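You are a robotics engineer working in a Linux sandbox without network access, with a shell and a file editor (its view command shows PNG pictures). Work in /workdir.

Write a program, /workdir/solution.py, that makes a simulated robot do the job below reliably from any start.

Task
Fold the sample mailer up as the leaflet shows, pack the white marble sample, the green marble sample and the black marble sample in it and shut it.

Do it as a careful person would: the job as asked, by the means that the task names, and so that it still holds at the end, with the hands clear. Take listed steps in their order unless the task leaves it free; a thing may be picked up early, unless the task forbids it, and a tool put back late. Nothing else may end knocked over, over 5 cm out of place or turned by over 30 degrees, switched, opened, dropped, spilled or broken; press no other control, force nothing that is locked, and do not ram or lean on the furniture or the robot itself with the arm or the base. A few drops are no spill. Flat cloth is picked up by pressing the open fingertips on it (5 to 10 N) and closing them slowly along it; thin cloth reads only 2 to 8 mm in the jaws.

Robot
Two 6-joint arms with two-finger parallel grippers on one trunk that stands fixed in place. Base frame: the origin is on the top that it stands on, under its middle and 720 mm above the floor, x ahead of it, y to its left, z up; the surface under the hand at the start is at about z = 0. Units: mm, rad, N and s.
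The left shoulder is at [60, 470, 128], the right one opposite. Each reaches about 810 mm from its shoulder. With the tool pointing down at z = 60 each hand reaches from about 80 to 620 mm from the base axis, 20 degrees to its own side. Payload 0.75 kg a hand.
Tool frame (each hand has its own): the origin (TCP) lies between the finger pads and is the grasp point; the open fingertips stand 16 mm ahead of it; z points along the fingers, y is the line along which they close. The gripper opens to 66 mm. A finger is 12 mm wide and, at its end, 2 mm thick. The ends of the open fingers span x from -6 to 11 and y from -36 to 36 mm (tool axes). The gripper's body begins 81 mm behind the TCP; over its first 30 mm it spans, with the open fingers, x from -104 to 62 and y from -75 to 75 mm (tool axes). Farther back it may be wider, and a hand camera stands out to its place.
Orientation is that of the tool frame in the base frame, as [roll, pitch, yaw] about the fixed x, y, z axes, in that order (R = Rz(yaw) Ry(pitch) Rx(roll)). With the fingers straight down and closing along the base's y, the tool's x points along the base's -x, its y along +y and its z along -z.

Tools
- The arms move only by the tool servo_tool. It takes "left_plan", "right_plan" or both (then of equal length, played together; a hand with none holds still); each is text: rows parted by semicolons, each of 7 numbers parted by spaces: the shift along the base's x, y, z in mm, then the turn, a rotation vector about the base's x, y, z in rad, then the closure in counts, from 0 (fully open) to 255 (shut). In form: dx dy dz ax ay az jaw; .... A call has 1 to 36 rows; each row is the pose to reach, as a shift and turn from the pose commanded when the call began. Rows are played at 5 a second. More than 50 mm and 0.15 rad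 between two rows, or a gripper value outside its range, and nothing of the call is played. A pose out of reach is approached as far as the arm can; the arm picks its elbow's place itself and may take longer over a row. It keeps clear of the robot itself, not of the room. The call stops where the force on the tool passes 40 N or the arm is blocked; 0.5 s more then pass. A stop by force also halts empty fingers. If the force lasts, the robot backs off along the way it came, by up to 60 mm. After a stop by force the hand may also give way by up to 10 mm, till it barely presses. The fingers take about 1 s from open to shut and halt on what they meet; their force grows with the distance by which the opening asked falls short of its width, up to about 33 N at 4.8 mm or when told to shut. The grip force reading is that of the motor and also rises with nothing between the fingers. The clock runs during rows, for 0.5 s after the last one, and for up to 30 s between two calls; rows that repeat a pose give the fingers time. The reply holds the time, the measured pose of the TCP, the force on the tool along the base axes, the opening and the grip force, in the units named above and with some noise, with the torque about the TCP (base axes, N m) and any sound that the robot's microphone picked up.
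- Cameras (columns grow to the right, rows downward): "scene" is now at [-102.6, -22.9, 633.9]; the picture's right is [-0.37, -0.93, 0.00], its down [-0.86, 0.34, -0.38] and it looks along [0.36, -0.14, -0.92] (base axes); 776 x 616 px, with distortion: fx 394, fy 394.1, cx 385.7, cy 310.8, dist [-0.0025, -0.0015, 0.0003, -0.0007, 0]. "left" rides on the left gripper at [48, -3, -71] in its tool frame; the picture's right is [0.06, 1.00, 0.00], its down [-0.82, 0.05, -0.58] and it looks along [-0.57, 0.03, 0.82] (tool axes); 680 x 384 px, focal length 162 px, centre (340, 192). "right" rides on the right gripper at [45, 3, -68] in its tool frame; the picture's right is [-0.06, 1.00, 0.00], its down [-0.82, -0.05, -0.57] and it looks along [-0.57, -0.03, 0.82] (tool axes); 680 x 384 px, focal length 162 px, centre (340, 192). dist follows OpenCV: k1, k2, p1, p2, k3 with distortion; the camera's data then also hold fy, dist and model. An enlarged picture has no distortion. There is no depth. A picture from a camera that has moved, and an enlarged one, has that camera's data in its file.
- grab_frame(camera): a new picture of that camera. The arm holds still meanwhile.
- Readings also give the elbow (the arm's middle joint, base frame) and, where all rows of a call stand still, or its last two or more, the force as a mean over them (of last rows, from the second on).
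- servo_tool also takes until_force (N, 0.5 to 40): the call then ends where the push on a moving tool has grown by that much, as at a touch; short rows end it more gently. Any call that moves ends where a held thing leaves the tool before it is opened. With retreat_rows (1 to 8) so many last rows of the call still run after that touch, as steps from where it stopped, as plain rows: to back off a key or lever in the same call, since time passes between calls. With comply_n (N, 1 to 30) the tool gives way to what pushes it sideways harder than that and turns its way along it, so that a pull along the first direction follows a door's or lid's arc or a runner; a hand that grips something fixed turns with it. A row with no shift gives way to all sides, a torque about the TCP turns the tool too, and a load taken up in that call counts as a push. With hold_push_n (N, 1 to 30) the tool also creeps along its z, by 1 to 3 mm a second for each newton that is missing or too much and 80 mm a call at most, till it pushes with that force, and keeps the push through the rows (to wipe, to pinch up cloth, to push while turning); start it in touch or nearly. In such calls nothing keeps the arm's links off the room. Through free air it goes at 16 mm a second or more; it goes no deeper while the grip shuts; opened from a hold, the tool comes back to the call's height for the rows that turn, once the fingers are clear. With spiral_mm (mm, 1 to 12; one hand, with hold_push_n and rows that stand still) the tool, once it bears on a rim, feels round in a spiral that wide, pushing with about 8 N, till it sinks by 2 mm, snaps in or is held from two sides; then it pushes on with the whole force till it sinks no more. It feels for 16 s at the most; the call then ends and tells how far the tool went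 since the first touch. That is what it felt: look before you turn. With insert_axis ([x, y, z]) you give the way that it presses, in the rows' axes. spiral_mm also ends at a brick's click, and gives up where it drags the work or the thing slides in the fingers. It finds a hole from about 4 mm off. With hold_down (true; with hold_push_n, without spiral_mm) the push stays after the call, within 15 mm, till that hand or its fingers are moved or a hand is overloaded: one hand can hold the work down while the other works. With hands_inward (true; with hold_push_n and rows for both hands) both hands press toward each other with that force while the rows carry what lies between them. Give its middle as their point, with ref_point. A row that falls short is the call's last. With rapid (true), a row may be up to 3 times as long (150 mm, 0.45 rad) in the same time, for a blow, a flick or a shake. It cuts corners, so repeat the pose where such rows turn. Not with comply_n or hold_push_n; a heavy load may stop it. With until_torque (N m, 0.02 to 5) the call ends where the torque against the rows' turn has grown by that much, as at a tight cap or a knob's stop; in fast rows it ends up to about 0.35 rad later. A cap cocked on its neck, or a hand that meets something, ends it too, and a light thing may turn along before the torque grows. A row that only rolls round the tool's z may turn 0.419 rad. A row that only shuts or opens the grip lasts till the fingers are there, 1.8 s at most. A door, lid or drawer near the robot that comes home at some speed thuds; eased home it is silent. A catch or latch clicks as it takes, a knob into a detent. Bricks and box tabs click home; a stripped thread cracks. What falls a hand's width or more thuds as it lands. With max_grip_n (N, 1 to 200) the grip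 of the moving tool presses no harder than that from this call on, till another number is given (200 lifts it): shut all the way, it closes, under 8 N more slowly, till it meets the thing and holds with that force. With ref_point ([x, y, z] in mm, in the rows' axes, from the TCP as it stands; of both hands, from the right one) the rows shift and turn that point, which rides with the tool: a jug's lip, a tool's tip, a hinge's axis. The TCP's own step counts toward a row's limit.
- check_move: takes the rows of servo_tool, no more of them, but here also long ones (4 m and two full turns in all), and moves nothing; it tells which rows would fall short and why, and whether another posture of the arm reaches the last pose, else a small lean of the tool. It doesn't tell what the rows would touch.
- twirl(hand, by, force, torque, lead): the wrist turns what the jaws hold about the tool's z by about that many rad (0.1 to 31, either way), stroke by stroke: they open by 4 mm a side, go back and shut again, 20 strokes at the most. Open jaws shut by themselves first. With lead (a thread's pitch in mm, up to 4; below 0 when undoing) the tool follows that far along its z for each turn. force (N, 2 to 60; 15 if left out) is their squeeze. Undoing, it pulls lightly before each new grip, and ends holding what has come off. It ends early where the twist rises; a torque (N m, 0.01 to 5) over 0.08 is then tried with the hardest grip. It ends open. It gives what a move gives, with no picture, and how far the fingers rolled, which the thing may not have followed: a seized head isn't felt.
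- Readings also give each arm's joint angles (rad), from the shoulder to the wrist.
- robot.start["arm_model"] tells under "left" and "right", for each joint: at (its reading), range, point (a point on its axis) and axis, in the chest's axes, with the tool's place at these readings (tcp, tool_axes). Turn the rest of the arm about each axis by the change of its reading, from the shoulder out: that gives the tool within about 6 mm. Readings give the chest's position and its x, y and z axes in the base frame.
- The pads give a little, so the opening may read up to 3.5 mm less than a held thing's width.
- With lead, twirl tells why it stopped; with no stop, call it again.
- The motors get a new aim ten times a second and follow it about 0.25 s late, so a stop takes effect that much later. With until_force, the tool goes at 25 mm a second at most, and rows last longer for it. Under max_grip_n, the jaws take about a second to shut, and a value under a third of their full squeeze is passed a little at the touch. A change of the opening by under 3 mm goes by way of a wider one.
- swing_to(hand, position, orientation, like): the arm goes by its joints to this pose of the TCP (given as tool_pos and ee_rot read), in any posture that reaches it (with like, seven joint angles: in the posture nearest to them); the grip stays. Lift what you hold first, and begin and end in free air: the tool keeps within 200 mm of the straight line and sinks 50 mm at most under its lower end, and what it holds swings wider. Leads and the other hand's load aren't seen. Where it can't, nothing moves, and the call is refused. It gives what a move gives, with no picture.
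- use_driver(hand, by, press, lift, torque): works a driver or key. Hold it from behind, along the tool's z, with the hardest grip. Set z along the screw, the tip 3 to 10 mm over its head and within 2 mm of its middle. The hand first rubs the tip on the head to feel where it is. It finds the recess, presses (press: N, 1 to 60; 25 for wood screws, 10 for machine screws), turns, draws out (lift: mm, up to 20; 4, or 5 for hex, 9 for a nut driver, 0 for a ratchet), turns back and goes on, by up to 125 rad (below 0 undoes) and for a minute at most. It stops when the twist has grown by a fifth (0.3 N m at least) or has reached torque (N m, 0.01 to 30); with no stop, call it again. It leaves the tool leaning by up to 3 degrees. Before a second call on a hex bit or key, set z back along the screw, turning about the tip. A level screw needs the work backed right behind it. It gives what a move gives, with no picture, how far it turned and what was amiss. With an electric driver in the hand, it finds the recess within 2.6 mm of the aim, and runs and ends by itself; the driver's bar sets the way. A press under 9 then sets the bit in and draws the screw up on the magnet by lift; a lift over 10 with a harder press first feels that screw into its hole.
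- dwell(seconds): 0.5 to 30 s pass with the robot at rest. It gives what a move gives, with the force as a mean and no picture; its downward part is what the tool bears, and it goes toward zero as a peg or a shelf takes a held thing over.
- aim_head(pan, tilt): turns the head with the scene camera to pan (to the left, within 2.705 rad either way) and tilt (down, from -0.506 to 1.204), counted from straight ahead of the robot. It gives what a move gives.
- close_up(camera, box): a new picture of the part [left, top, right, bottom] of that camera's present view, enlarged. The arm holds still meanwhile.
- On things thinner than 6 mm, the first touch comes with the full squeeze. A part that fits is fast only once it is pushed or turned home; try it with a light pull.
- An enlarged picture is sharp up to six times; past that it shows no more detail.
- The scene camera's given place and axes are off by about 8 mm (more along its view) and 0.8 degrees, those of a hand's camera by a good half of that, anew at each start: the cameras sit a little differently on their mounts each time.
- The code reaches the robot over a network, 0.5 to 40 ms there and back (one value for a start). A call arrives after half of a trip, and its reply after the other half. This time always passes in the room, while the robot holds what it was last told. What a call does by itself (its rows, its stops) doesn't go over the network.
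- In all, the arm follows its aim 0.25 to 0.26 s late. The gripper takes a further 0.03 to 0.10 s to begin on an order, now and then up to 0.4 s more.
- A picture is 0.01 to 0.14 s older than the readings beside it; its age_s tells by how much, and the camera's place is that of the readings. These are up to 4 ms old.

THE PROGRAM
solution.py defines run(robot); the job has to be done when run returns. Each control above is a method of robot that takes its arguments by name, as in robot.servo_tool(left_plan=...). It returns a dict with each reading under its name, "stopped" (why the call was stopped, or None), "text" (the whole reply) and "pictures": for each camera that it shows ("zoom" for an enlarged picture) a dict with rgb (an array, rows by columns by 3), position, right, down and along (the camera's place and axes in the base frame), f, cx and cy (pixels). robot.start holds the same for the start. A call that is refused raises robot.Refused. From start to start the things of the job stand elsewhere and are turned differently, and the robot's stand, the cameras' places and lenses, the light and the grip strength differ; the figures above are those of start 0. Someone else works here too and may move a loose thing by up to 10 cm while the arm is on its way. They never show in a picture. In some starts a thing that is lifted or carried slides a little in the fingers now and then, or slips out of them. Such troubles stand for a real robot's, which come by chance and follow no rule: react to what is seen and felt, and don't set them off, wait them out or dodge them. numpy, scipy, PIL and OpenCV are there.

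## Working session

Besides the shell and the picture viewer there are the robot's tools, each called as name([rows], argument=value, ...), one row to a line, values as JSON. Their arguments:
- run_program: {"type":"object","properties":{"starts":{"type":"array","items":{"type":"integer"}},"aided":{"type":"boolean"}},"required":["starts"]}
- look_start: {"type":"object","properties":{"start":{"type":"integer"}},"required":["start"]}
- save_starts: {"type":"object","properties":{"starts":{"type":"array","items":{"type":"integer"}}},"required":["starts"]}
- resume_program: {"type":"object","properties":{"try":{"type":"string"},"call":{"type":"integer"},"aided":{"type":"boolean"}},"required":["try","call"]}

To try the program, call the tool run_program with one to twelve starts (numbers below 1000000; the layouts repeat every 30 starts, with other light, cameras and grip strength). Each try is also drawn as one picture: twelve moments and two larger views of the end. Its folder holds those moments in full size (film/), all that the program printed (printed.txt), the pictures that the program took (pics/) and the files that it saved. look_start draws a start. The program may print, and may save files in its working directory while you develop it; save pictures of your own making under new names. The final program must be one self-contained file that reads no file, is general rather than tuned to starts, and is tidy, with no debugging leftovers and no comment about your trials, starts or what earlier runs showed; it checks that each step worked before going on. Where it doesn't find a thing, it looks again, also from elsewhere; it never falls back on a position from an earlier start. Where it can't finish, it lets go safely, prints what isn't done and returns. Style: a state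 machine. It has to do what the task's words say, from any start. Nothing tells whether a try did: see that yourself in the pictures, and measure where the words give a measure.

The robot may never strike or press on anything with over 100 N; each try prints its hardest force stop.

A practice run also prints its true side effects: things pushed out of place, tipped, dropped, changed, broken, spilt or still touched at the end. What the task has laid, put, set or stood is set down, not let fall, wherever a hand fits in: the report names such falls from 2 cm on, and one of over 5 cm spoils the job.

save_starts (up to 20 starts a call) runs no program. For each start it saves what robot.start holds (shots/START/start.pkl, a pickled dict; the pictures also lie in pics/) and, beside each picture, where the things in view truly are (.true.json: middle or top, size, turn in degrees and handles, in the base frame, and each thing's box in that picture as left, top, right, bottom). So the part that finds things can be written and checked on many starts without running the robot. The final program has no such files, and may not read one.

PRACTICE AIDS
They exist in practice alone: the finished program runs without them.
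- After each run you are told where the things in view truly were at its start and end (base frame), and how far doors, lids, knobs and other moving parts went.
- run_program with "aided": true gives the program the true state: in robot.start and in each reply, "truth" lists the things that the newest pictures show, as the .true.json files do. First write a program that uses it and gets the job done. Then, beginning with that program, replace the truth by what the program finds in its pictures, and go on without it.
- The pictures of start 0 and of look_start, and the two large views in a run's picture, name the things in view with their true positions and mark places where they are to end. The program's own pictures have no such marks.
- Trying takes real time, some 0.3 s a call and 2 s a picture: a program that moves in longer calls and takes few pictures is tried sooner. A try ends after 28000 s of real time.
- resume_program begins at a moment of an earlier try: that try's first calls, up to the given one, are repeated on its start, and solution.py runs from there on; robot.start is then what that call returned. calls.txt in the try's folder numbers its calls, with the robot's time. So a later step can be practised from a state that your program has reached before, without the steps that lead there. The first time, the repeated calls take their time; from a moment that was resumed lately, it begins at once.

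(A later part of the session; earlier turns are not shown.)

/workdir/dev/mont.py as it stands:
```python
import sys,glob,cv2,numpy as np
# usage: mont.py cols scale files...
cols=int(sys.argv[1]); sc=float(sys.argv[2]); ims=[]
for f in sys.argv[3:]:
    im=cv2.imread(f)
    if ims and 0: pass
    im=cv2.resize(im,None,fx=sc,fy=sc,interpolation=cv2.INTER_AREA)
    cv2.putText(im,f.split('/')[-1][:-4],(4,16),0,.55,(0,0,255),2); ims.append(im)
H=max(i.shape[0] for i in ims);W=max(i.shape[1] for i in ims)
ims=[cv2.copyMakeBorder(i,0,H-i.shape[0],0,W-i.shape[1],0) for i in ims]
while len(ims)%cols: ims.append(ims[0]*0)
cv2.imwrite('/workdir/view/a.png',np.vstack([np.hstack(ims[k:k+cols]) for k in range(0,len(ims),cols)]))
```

```bash
cd /workdir; dev/T 058_start60 458 521 170; for s in 67 70 66; do dev/L 058_start$s 300 700 170 | grep -v samples | grep -A40 "STATE side_walls" | grep -v "true\|STATE" | head -16; done
```

```text
#458 t763 look:1239<side_walls:1532 close_up
#459 t768 grip_tuck_flap:1589<side_walls:1549 | l [131.6 158 175.7] e[1 0.6 -0.7] F[-2 1 -1] g59.6
#460 t769 grip_tuck_flap:1589<side_walls:1549 | l [131.6 158 175.7] e[0.3 -0.2 0.1] F[3 -3 0] g59.6
#461 t771 grip_tuck_flap:1590<side_walls:1549 | l [131.6 48 175.7] e[-1 1.1 -1] F[-2 3 -1] g59.6
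#462 t775 grip_tuck_flap:1591<side_walls:1549 | l [131.6 48 175.7] e[0.9 -0.4 0] F[-1 2 0] g1.5
#463 t779 grip_tuck_flap:1593<side_walls:1549 | l [59.9 48 191.1] e[3 4.1 -1.6] F[2 -2 6] g1.5
#464 t779 look:1239<side_walls:1550 close_up
#465 t779 look:1244<side_walls:1550 grab_frame
#466 t779 look:1239<side_walls:1550 close_up
#467 t787 roll_side:1624<side_walls:1551 | r [-6.7 -254.3 86] e[0.3 -1.2 -0.2] F[-0 0 1] g0.0
#468 t788 roll_side:1624<side_walls:1551 | r [-15 -235 70] e[-0.4 -1.2 -0.6] F[0 0 2] g0.0
#469 t789 roll_side:1624<side_walls:1551 | r [-15 -235 70] e[-1.3 -0.7 -1.5] F[-1 -1 -0] g0.0
#470 t790 roll_side:1624<side_walls:1551 | r [-15 -235 70] e[0.3 0.3 0.6] F[-1 -1 -0] g0.0
#471 t794 roll_side:1625<side_walls:1551 | r [-15 -121.9 95.1] e[0 -1.1 -0.6] F[-2 -2 -0] g65.8
#472 t794 roll_side:1625<side_walls:1551 grab_frame
#473 t794 roll_side:1625<side_walls:1551 grab_frame
#474 t798 roll_side:1627<side_walls:1551 | r [-15 -72 29.9] e[0.4 1.7 2.4] F[0 -2 2] g47.9
#475 t798 roll_side:1627<side_walls:1551 grab_frame
#476 t798 roll_side:1627<side_walls:1551 grab_frame
#477 t801 free_tuck_flap:1597<side_walls:1552 | l [82.8 44.6 191.1] e[0.9 0.1 -0.7] F[-1 2 -1] g50.4
#478 t803 free_tuck_flap:1598<side_walls:1552 | l [2.8 154.6 131.1] e[1.5 0.1 0] F[1 -1 0] g50.4
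#479 t805 grip_front_wall:1571<side_walls:1553 | l [-61.6 61.8 82.1] e[0.4 1.6 -3.7] F[1 1 1] g40.3
#480 t806 grip_front_wall:1571<side_walls:1553 | l [-61.6 61.8 82.1] e[-1.3 -1 3] F[0 -1 -2] g40.3
#481 t807 grip_front_wall:1571<side_walls:1553 | l [-61.6 61.8 82.1] e[1.1 -0.7 0.6] F[0 1 1] g40.3
#482 t808 grip_front_wall:1571<side_walls:1553 | l [-61.6 61.8 82.1] e[-0.3 -0.2 1] F[-0 -2 0] g40.3
#483 t809 grip_front_wall:1572<side_walls:1553 | l [-61.6 48 34] e[-0.1 -1.3 2.9] F[0 0 1] g40.3
#484 t811 grip_front_wall:1573<side_walls:1553 | l [-56.6 48 34] e[-1.6 -3.1 3.1] F[-2 1 -0] g1.7
#485 t814 lock_side:1634<side_walls:1554 | r [-15 -79.8 20.8] e[-0.1 2 1.6] F[-0 -2 2] g31.6
#486 t816 lock_side:1637<side_walls:1554 | r [-15 -85 20] e[1.1 -0.7 0.1] F[1 3 -1] g9.0
#487 t817 lock_side:1638<side_walls:1554 | r [-15 -85 20] e[0.6 0.7 1.1] F[-1 -2 1] g16.1
#488 t818 lock_side:1639<side_walls:1554 | r [-15 -85 20] e[1.6 -0.6 0.1] F[0 -2 1] g8.7
#489 t820 lock_side:1640<side_walls:1554 | r [-15 -85 16] e[-2 -1.7 -8.1] F[2 6 7] g9.1
#490 t822 lock_side:1641<side_walls:1554 | r [-15 -85 18] e[-1 1.4 1.6] F[0 2 -2] g20.3
#491 t824 lock_side:1637<side_walls:1554 | r [-15 -85 20] e[-0.1 -2 0.4] F[0 3 -0] g8.3
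#492 t824 lock_side:1638<side_walls:1554 | r [-15 -85 20] e[-0.3 0.3 0.7] F[-1 -2 1] g16.1
#493 t826 lock_side:1639<side_walls:1554 | r [-15 -85 20] e[2.6 -0.4 0.1] F[-2 -3 0] g8.8
#494 t828 lock_side:1640<side_walls:1554 | r [-15 -85 16] e[-1.5 -1.6 -5.5] F[2 4 7] g9.2
#495 t829 lock_side:1641<side_walls:1554 | r [-15 -85 18] e[-0.6 0.5 1.4] F[1 2 -2] g19.9
#496 t831 lock_side:1637<side_walls:1554 | r [-15 -85 20] e[1.4 -1 0.7] F[-1 1 -1] g8.1
#497 t832 lock_side:1638<side_walls:1554 | r [-15 -85 20] e[0.6 1 1.7] F[1 4 0] g16.7
#498 t833 lock_side:1639<side_walls:1554 | r [-15 -85 20] e[-0.1 -0.7 -0] F[-2 -4 4] g8.4
#499 t835 lock_side:1640<side_walls:1554 | r [-15 -85 16] e[-0 -0.6 2.3] F[-0 -1 22] g8.5
#500 t836 lock_side:1641<side_walls:1554 | r [-15 -85 18] e[-0.7 0.6 1.1] F[-1 1 -1] g20.3
#501 t838 lock_side:1637<side_walls:1554 | r [-15 -85 20] e[1.2 -1 -0.3] F[-0 -0 -0] g8.2
#502 t839 lock_side:1638<side_walls:1554 | r [-15 -85 20] e[0.6 0.4 0.6] F[-0 1 -2] g16.4
#503 t840 lock_side:1639<side_walls:1554 | r [-15 -85 20] e[0.2 -1.6 0.6] F[1 2 1] g8.5
#504 t842 lock_side:1640<side_walls:1554 | r [-15 -85 16] e[0.1 -0.5 2.7] F[1 -0 20] g8.5
#505 t844 lock_side:1641<side_walls:1554 | r [-15 -85 18] e[-2 0.9 1.1] F[1 2 -2] g20.0
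#506 t845 lock_side:1637<side_walls:1554 | r [-15 -85 20] e[0.2 -1.6 0.1] F[-1 1 0] g8.4
#507 t846 lock_side:1638<side_walls:1554 | r [-15 -85 20] e[-0.1 0.6 0.2] F[-0 -1 1] g16.3
#508 t848 lock_side:1639<side_walls:1554 | r [-15 -85 20] e[0.6 -0.5 -0.6] F[-2 -2 -0] g8.6
#509 t849 lock_side:1640<side_walls:1554 | r [-15 -85 16] e[0.5 -0.2 2.1] F[-0 -0 20] g8.5
#510 t851 lock_side:1641<side_walls:1554 | r [-15 -85 18] e[-0.9 0.5 1.7] F[-1 1 -2] g20.4
#511 t853 lock_side:1637<side_walls:1554 | r [-15 -85 20] e[0.2 -1.2 -0.4] F[-1 -2 -1] g8.3
#512 t854 lock_side:1638<side_walls:1554 | r [-15 -85 20] e[1.4 1.3 1.8] F[-0 4 -2] g16.4
#513 t855 lock_side:1639<side_walls:1554 | r [-15 -85 20] e[1.9 -0.5 1.6] F[-0 -3 -0] g8.8
#514 t856 lock_side:1640<side_walls:1554 | r [-15 -85 16] e[0.9 -0.6 -1.2] F[3 4 13] g8.7
#515 t858 lock_side:1641<side_walls:1554 | r [-15 -85 18] e[-2 0.6 2] F[0 1 -1] g19.9
#516 t859 lock_side:1645<side_walls:1554 | r [-15 -85 18] e[-1.5 0.1 1.7] F[-1 -1 0] g32.0
#517 t860 lock_side:1646<side_walls:1554 | r [-15 -85 80] e[0.1 -0.4 0.9] F[0 0 -0] g31.9
#518 t863 free_front_wall:1577<side_walls:1555 | l [-55.1 48 34] e[-0.9 -1.2 4] F[-0 -2 -1] g36.5
#519 t864 free_front_wall:1579<side_walls:1555 | l [-55.1 63.2 86.9] e[-1.3 -3.4 3.3] F[-0 -0 -1] g36.5
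#520 t870 side_walls:1556 | l [44.6 360.7 192] e[-1.9 -2.5 3.7] F[-0 -0 -2] g36.5 | r [60.1 -393.4 219] e[-0.4 -0.7 0.6] F[1 -0 -1] g31.9
#521 t872 side_walls:1556 | l [55.6 393.7 200] e[-1.5 -1.9 5.3] F[-0 0 -1] g36.5 | r [68.4 -427.7 230] e[-0.8 -2 0.3] F[-2 -0 -1] g31.9
#373 t610 look (213.4 0.5 0.8) bare 3 b=72 lo=-3 lt=2 li=0 ro=-2 rt=1 ri=4
#386 t637 wait raise_side:1613<side_walls:1544 lfe=79 fw=89 rfe=90 row=90 rbe=90 lbe=76
#391 t648 look (215 -0.5 1) bare 9 b=72 lo=-2 lt=5 li=-1 ro=43 rt=7 ri=1
#397 t663 look (210.2 2.1 1.1) bare 3 b=87 ro=39
#402 t675 w roll_side 1625 fw=87 bw=86 row=87 rwt=4 riw=3 | r F[-0. -3. -1.] g65.6
#405 t679 w roll_side 1627 fw=87 bw=86 row=88 rwt=92 riw=33 | r F[-0. -1. 2.] g48.3
#432 t723 !! lock_side:1639<side_walls:1554 heard: click, click
#441 t738 look (210 0.7 0.9) bare 12 b=85 lo=-3 lt=5 li=1 ro=89
#455 t765 wait raise_side:1613<side_walls:1544 fw=88 riw=97 rwt=82 row=90 lfe=89 low=88 lbe=89 rbe=89 rfe=90
#461 t780 w roll_side 1625 fw=89 row=90 rwt=83 riw=97 low=85 lwt=4 liw=4 | l F[-1. 3. -1.] g65.6
#464 t784 w roll_side 1627 fw=89 row=90 rwt=83 riw=97 low=88 lwt=93 liw=35 | l F[-0. 1. 3.] g48.0
#479 t807 !! lock_side:1640<side_walls:1547 heard: click, click
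#487 t822 look (210 1.2 1.8) bare 0 b=85 ro=89 lo=90
#488 t822 look (209.8 1.1 1.7) bare 0 l=0 t=1
#516 t862 look (209.9 1.1 1.8) bare 22 l=0 t=1
#545 t904 look (209.9 1.2 1.7) bare 38 l=0 t=1
#414 t667 look (212.4 1.1 0.1) bare 30 b=74 lo=-3 lt=-2 li=1 ro=-2 rt=1 ri=4
#430 t697 wait raise_side:1613<side_walls:1544 lfe=81 fw=89 rfe=89 row=85 rbe=88 lbe=76
#435 t708 look (213.9 1.6 0.3) bare 14 b=72 lo=-3 lt=1 li=2 ro=41 rt=2 ri=4
#442 t724 look (204 3.4 0.9) bare 36 b=84 ro=36
#447 t736 w roll_side 1625 fw=86 bw=83 row=85 rwt=4 riw=4 | r F[-1. -2. -1.] g65.9
#450 t740 w roll_side 1627 fw=86 bw=84 row=88 rwt=87 riw=39 | r F[-0. -3. 1.] g47.3
#460 t760 !! lock_side:1640<side_walls:1554 heard: click, click
#468 t775 look (206.1 1.1 0.5) bare 30 b=85 lo=-6 lt=7 li=2 ro=89
#484 t803 wait raise_side:1613<side_walls:1544 fw=89 rwt=82 riw=98 row=90 lfe=89 low=89 lbe=89 rbe=89 rfe=90
#493 t820 w roll_side 1625 fw=89 row=90 rwt=82 riw=98 low=85 lwt=4 liw=3 | l F[-1. 3. 0.] g65.9
#496 t825 w roll_side 1627 fw=89 row=90 rwt=82 riw=98 low=88 lwt=92 liw=36 | l F[-0. 1. 2.] g47.6
#506 t841 !! lock_side:1640<side_walls:1547 heard: click, click
#514 t856 look (210.5 2.2 0) bare 0 b=85 lo=90 ro=89
#515 t856 look (209.5 2.1 0.1) bare 0 l=-1 t=4
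#547 t899 look (210.2 2 0.1) bare 0 l=-1 t=4
#576 t942 look (210 1.9 0.1) bare 9 l=-1 t=4
#514 t811 look (212.8 -4.3 0.8) bare 5 b=72 lo=-1 lt=4 li=-4 ro=-4 rt=0 ri=8
#531 t841 wait raise_side:1613<side_walls:1544 fw=89 rfe=90 row=89 rbe=89 lbe=71
#536 t853 look (215.6 -4.9 0.9) bare 6 b=72 lo=1 lt=3 li=-5 ro=43 rt=4 ri=4
#544 t869 look (209.3 -2.8 1.4) bare 3 b=87 ro=38
#552 t884 w roll_side 1625 fw=83 bw=85 row=86 rwt=4 riw=3 | r F[-1. -3. -0.] g65.6
#555 t888 w roll_side 1627 fw=83 bw=85 row=88 rwt=88 riw=39 | r F[-1. -2. 2.] g47.5
#573 t919 !! lock_side:1640<side_walls:1554 heard: click, click
#581 t935 look (211 -3.4 1.6) bare 3 b=85 lo=-1 lt=5 li=-6 ro=89
#597 t963 wait raise_side:1613<side_walls:1544 rfe=90 fw=90 riw=98 rwt=82 row=90 lbe=70 rbe=90
#606 t980 w roll_side 1625 fw=90 row=90 rwt=82 riw=97 lwt=41 liw=-2 | l F[-1. 2. -1.] g65.8
#609 t984 w roll_side 1627 fw=90 row=90 rwt=82 riw=97 low=0 lwt=41 liw=-2 | l F[-2. 3. 1.] g47.8
#647 t1045 look (211.6 -2.6 1.7) bare 3 b=85 lo=-0 lt=-0 li=43 ro=89
#664 t1074 wait raise_side:1613<side_walls:1544 rfe=90 fw=90 rwt=82 riw=97 row=90 lbe=70 rbe=90
#673 t1090 w roll_side 1625 fw=90 row=90 rwt=82 riw=97 lwt=42 liw=-2 | l F[-1. 2. -1.] g66.2
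#676 t1095 w roll_side 1627 fw=90 row=90 rwt=82 riw=97 low=0 lwt=42 liw=-2 | l F[-1. 2. -1.] g47.6
```

```bash
cd /workdir; ls view | head -50; ls start0/pics; ls dev
```

```text
a.png
m0.png
m1.png
m2.png
rect.png
000_left.json
000_left.png
000_right.json
000_right.png
000_scene.json
000_scene.png
014_start18.pkl
014_start28.pkl
D
L
T
a_base.py
b_vision.py
c_model.py
cal1.py
cal2.py
chroma.py
dbg.py
dbg2.py
dry.py
dry2.py
dry3.py
e1.py
e10.py
e11.py
e12.py
e13.py
e14.py
e15.py
e16.py
e17.py
e18.py
e19.py
e2.py
e20.py
e21.py
e22.py
e23.py
e3.py
e4.py
e5.py
e6.py
e7.py
e8.py
e9.py
ed.py
fr.py
geo.py
kin.py
kp.py
kp2.py
kp3.py
lib0.py
lib1.py
mk.sh
mont.py
r1.py
rect.py
t_find.py
t_fit.py
t_room.py
t_top.py
vis0.py
x_fold.py
x_lid.py
x_prep.py
```

```bash
cd /workdir; dev/L 058_start66 380 520 170 | grep -v samples | grep -A30 "STATE ears" | head -34; ls pics | head; ls -t runs/0[0-1]*/ -d | tail -3; grep -l -i "leaflet" dev/*.py
```

```text
#440 t661 STATE ears cpu 36
#441 t661 look (213 -0.9 0.6) bare 0 b=75 lfe=-11 lbe=-3 rfe=-12 rbe=-4
#441 t661 true (223 -4 0) lbe=-4
#463 t702 wait ears:1521 fw=85 bw=76
#471 t722 wait ears:1521 lbe=123 fw=85 bw=72
#475 t736 STATE ears cpu 37
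#476 t736 look (212.9 -5 0.8) bare 2 b=70 lfe=78 lbe=71 rfe=-12 rbe=-4
#476 t736 true (223 -8 0) lfe=2
#498 t776 wait ears:1521 rfe=135 fw=82 bw=71 lbe=71
#508 t798 wait ears:1521 rbe=130 fw=82 rfe=78 bw=74 lbe=71
#512 t811 STATE ears cpu 39
#513 t811 look (212.4 -4.4 0.8) bare 8 b=72 lfe=77 lbe=70 rfe=77 rbe=75
#513 t811 true (223 -8 0) lfe=2
#513 t811 STATE side_walls cpu 40
#514 t811 look (212.8 -4.3 0.8) bare 5 b=72 lo=-1 lt=4 li=-4 ro=-4 rt=0 ri=8
#514 t811 true (223 -8 0) lfe=2
runs/005_start26/
runs/004_start3/
runs/003_start29/
dev/dry2.py
dev/dry3.py
```

View /workdir/view/rect.png

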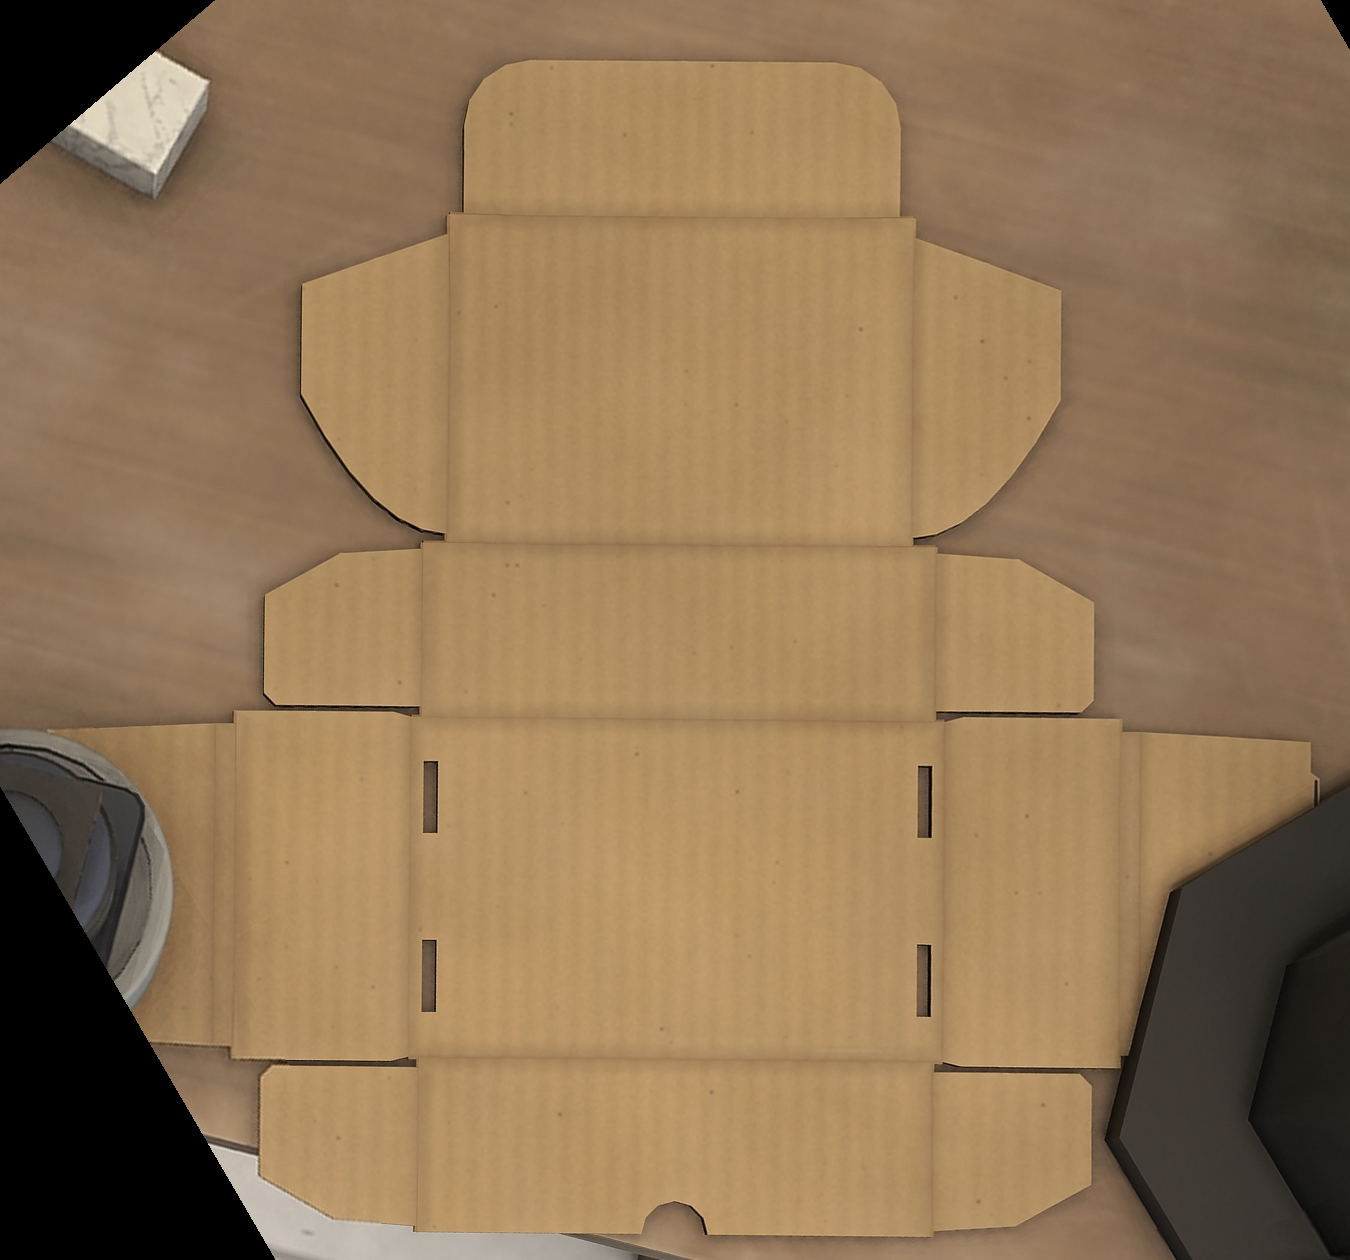

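```bash
cd /workdir; ls runs | head -8; ls runs/001*/ runs/001*/pics runs/002*/pics | head -60; ls pics
```

```text
003_start29
004_start3
005_start26
006_start26
007_start26
007_start33
007_start5
008_start28ls: cannot access 'runs/001*/': No such file or directory
ls: cannot access 'runs/001*/pics': No such file or directory
ls: cannot access 'runs/002*/pics': No such file or directory
```

```bash
cd /workdir; ls runs/003*/ runs/003*/pics runs/004*/ runs/004*/pics | head -70; grep -n -i "zoom\|close_up" runs/00[3-5]*/solution.py | head
```

```text
runs/003_start29/:
calls.txt
film
film.png
pics
printed.txt
solution.py

runs/003_start29/pics:
000_left.json
000_left.png
000_right.json
000_right.png
000_scene.json
000_scene.png
002_scene.json
002_scene.png
003_zoom.json
003_zoom.png

runs/004_start3/:
blank.png
calls.txt
film
film.png
leaf.png
pics
printed.txt
solution.py
truth.json

runs/004_start3/pics:
000_left.json
000_left.png
000_right.json
000_right.png
000_scene.json
000_scene.png
002_scene.json
002_scene.png
003_zoom.json
003_zoom.png
004_zoom.json
004_zoom.png
005_zoom.json
005_zoom.png
006_zoom.json
006_zoom.png
007_zoom.json
007_zoom.png
008_zoom.json
008_zoom.png
009_zoom.json
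009_zoom.png
010_zoom.json
010_zoom.png
011_zoom.json
011_zoom.png
013_scene.json
013_scene.png
014_zoom.json
014_zoom.png
015_zoom.json
015_zoom.png
016_zoom.json
016_zoom.png
017_zoom.json
017_zoom.png
018_zoom.json
018_zoom.png
runs/003_start29/solution.py:16:        r=robot.close_up(camera='scene',box=[int(u-130),int(v-100),int(u+130),int(v+100)])
runs/003_start29/solution.py:17:        print(r['text'], {a:b for a,b in r['pictures']['zoom'].items() if a!='rgb'}, r['pictures']['zoom']['rgb'].shape)
runs/004_start3/solution.py:16:            r=robot.close_up(camera='scene',box=[int(u-50),int(v-40),int(u+50),int(v+40)])
runs/004_start3/solution.py:17:            row.append(r['pictures']['zoom']['rgb'][:,:,::-1])
runs/004_start3/solution.py:25:    r=robot.close_up(camera='scene',box=[int(u-170),int(v-135),int(u+170),int(v+135)])
runs/004_start3/solution.py:26:    save('blank.png',r['pictures']['zoom'])
runs/004_start3/solution.py:29:            r=robot.close_up(camera='scene',box=[int(u+du-75),int(v+dv-60),int(u+du+75),int(v+dv+60)])
runs/005_start26/solution.py:52:    def zoom(s,P,half=100,name=None):
runs/005_start26/solution.py:55:        r=s.call('close_up',camera='scene',box=[int(u-half),int(v-hh),int(u+half),int(v+hh)]); s.truth=r.get('truth')
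runs/005_start26/solution.py:56:        if name: cv2.imwrite(name+'.png',r['pictures']['zoom']['rgb'][:,:,::-1])
```

View /workdir/runs/004_start3/leaf.png

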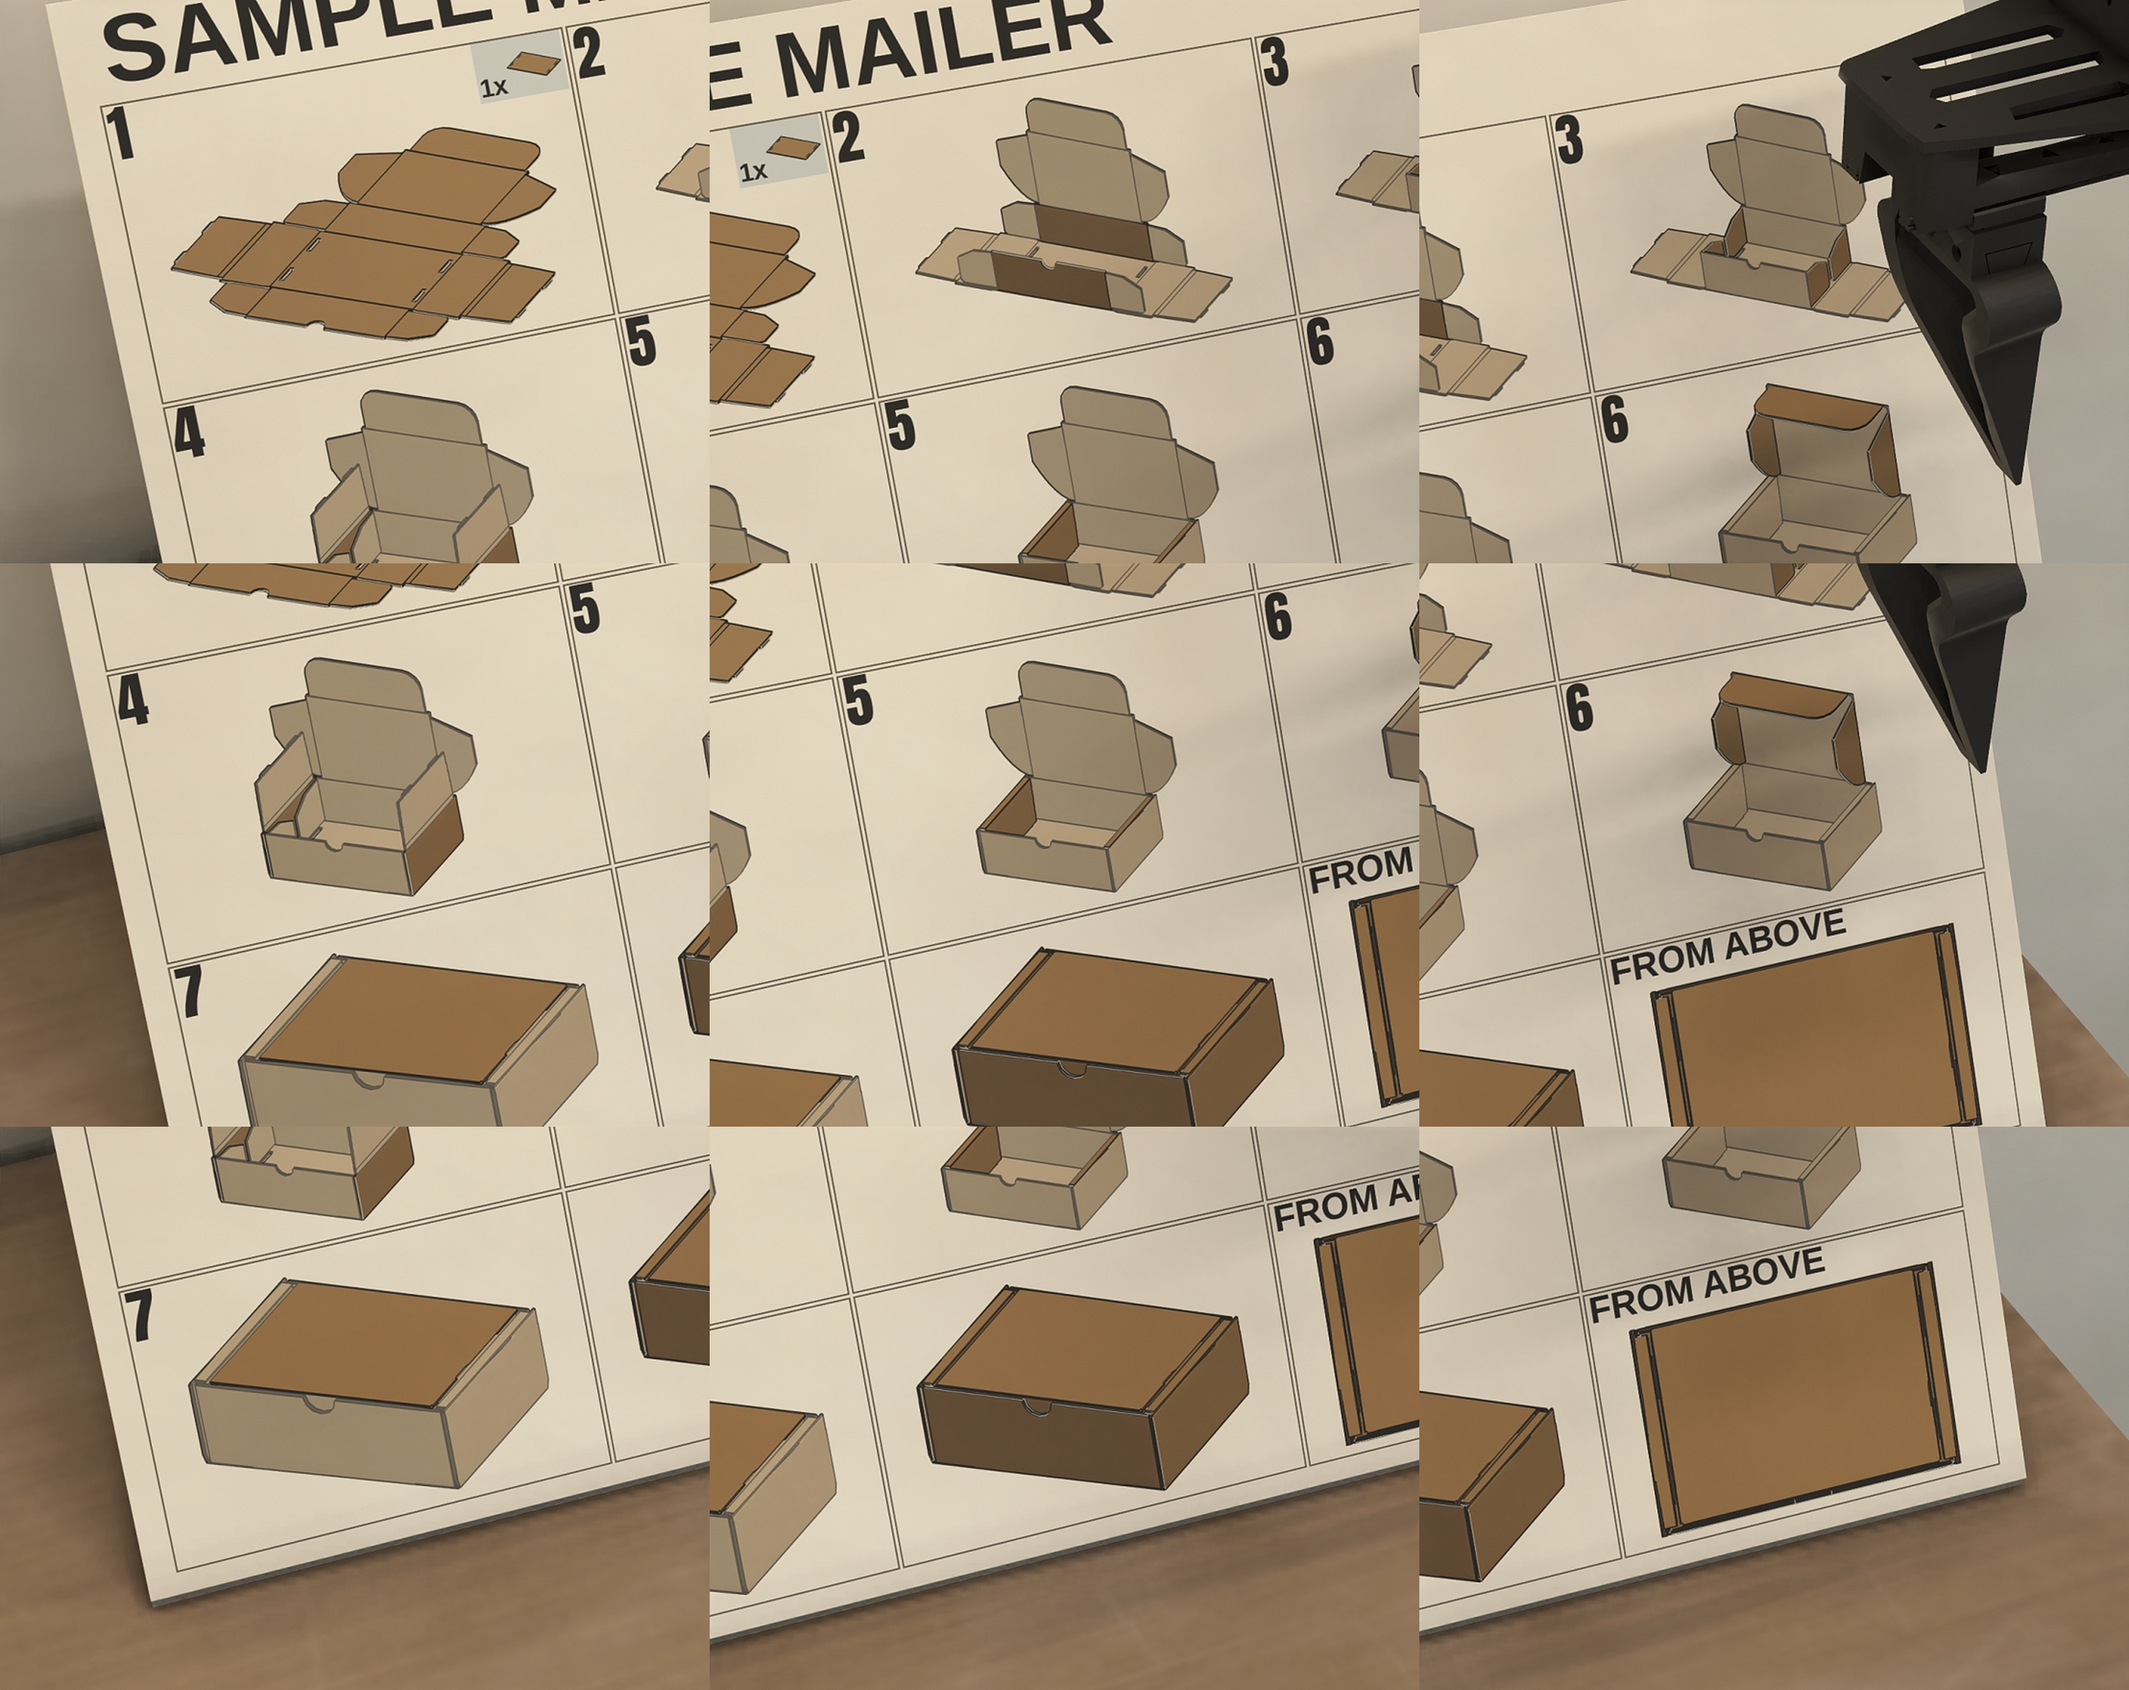

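```bash
cd /workdir; ls runs/058_start60/pics | grep png | awk -F_ '$1>=470 && $1<=545' | tr '\n' ' '; python3 dev/mont.py 2 1.2 runs/058_start60/pics/47[4-7]_*.png runs/058_start60/pics/53[7-9]_*.png runs/058_start60/pics/54[0-2]_*.png
```

```text
472_left.png 473_right.png 482_left.png 483_right.png 488_zoom.png 489_zoom.png 501_left.png 502_right.png 507_zoom.png 514_zoom.png 515_scene.png 516_zoom.png 522_left.png 523_right.png 525_left.png 526_right.png [ WARN:0@0.008] global loadsave.cpp:275 findDecoder imread_('runs/058_start60/pics/47[4-7]_*.png'): can't open/read file: check file path/integrity
Traceback (most recent call last):
  File "/workdir/dev/mont.py", line 7, in <module>
    im=cv2.resize(im,None,fx=sc,fy=sc,interpolation=cv2.INTER_AREA)
cv2.error: OpenCV(4.12.0) /io/opencv/modules/imgproc/src/resize.cpp:4208: error: (-215:Assertion failed) !ssize.empty() in function 'resize'
```

View /workdir/view/a.png

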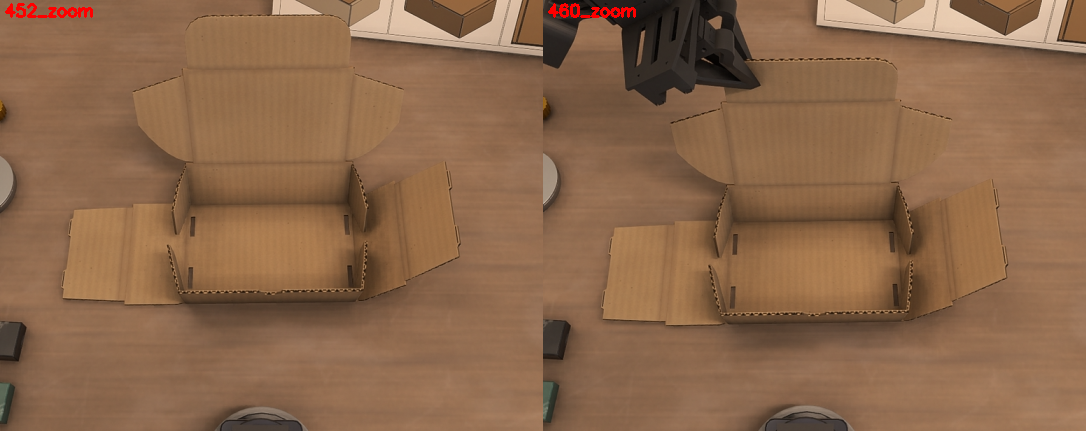

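```bash
cd /workdir; ls runs/058_start60/pics | grep png | awk -F_ '$1>=440 && $1<=640' | tr '\n' ' '; grep -n "grab_frame\|close_up" runs/058_start60/calls.txt | awk -F: '$1>440 && $1<560' | cut -c1-60 | head -40
```

```text
445_left.png 446_right.png 452_zoom.png 472_left.png 473_right.png 482_left.png 483_right.png 488_zoom.png 489_zoom.png 501_left.png 502_right.png 507_zoom.png 514_zoom.png 515_scene.png 516_zoom.png 522_left.png 523_right.png 525_left.png 526_right.png 574_zoom.png 582_zoom.png 589_left.png 590_right.png 592_left.png 593_right.png 614_zoom.png 622_zoom.png 629_zoom.png 634_left.png 635_right.png 637_left.png 638_right.png 441:441 725.0 s close_up
452:452 750.4 s grab_frame
453:453 750.4 s grab_frame
458:458 762.8 s close_up
464:464 778.8 s close_up
465:465 779.7 s grab_frame
466:466 780.0 s close_up
472:472 793.5 s grab_frame
473:473 793.6 s grab_frame
475:475 797.8 s grab_frame
476:476 797.8 s grab_frame
522:522 871.5 s close_up
530:530 886.6 s close_up
537:537 900.0 s grab_frame
538:538 900.0 s grab_frame
540:540 901.5 s grab_frame
541:541 901.6 s grab_frame
```

```bash
cd /workdir/runs/058_start60/pics; python3 /workdir/dev/mont.py 2 1.15 574_zoom.png 582_zoom.png 589_left.png 590_right.png 592_left.png 593_right.png; cd /workdir; dev/T 058_start60 528 550 150
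```

```text
#528 t884 grip_tuck_flap:1591<side_walls:1549 | l [87.7 48 188.5] e[-0.6 -0.9 -1] F[0 -0 -0] g1.7
#529 t887 grip_tuck_flap:1593<side_walls:1549 | l [59.9 48 191.1] e[-0.4 2.4 -0.9] F[2 -4 6] g1.7
#530 t887 look:1239<side_walls:1550 close_up
#531 t894 roll_side:1620<side_walls:1551 | r [-7.2 -170.3 104] e[-0.1 -0.7 0.8] F[-0 -1 0] g65.9
#532 t895 roll_side:1620<side_walls:1551 | r [-15 -141.1 70.5] e[0.7 -1.7 1] F[1 -1 2] g65.9
#533 t896 roll_side:1620<side_walls:1551 | r [-15 -141.1 70.5] e[0.4 -1.6 -0.3] F[0 0 1] g65.9
#534 t896 roll_side:1620<side_walls:1551 | r [-15 -141.1 70.5] e[0.7 0.7 0.7] F[-1 -2 -0] g65.9
#535 t897 roll_side:1620<side_walls:1551 | r [-15 -141.1 70.5] e[0.4 -0.6 -0.9] F[2 0 0] g65.9
#536 t900 roll_side:1621<side_walls:1551 | r [-15 -64.6 55.6] e[0.2 10 18.4] F[-2 -2 16] g65.0
#537 t900 roll_side:1621<side_walls:1551 grab_frame
#538 t900 roll_side:1621<side_walls:1551 grab_frame
#539 t902 roll_side:1627<side_walls:1551 | r [-15 -72 29.9] e[0.3 15.1 33.1] F[-5 -8 32] g47.5
#540 t902 roll_side:1627<side_walls:1551 grab_frame
#541 t902 roll_side:1627<side_walls:1551 grab_frame
#542 t905 free_tuck_flap:1597<side_walls:1552 | l [64.2 45 191.1] e[0.4 0.1 -0.1] F[-0 2 -0] g50.2
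#543 t907 free_tuck_flap:1598<side_walls:1552 | l [-15.8 155 131.1] e[-0.9 0.7 0.4] F[1 -1 -0] g50.2
#544 t909 grip_front_wall:1571<side_walls:1553 | l [-61.6 61.8 82.1] e[-0.2 1.7 -2.2] F[0 1 1] g40.4
#545 t910 grip_front_wall:1571<side_walls:1553 | l [-61.6 61.8 82.1] e[-0.2 -0.3 0.7] F[-1 1 -2] g40.4
#546 t912 grip_front_wall:1572<side_walls:1553 | l [-61.6 48 34] e[-0.1 0.4 -0.5] F[0 -0 1] g40.4
#547 t914 grip_front_wall:1573<side_walls:1553 | l [-56.6 48 34] e[-0.7 -1.8 -0.3] F[-0 4 1] g2.1
#548 t916 lock_side:1634<side_walls:1554 | r [-15 -79.8 20.8] e[0.4 15.5 37.3] F[-5 -10 37] g28.7
#549 t917 lock_side:1637<side_walls:1554 | r [-14.2 -66 58.5] e[0 0 0] F[-1 -2 5] g23.9
#550 t918 let_go:1228 | l [-57.2 46.3 33.7] e[0.7 -2.2 2.3] F[-1 2 1] g19.8
```

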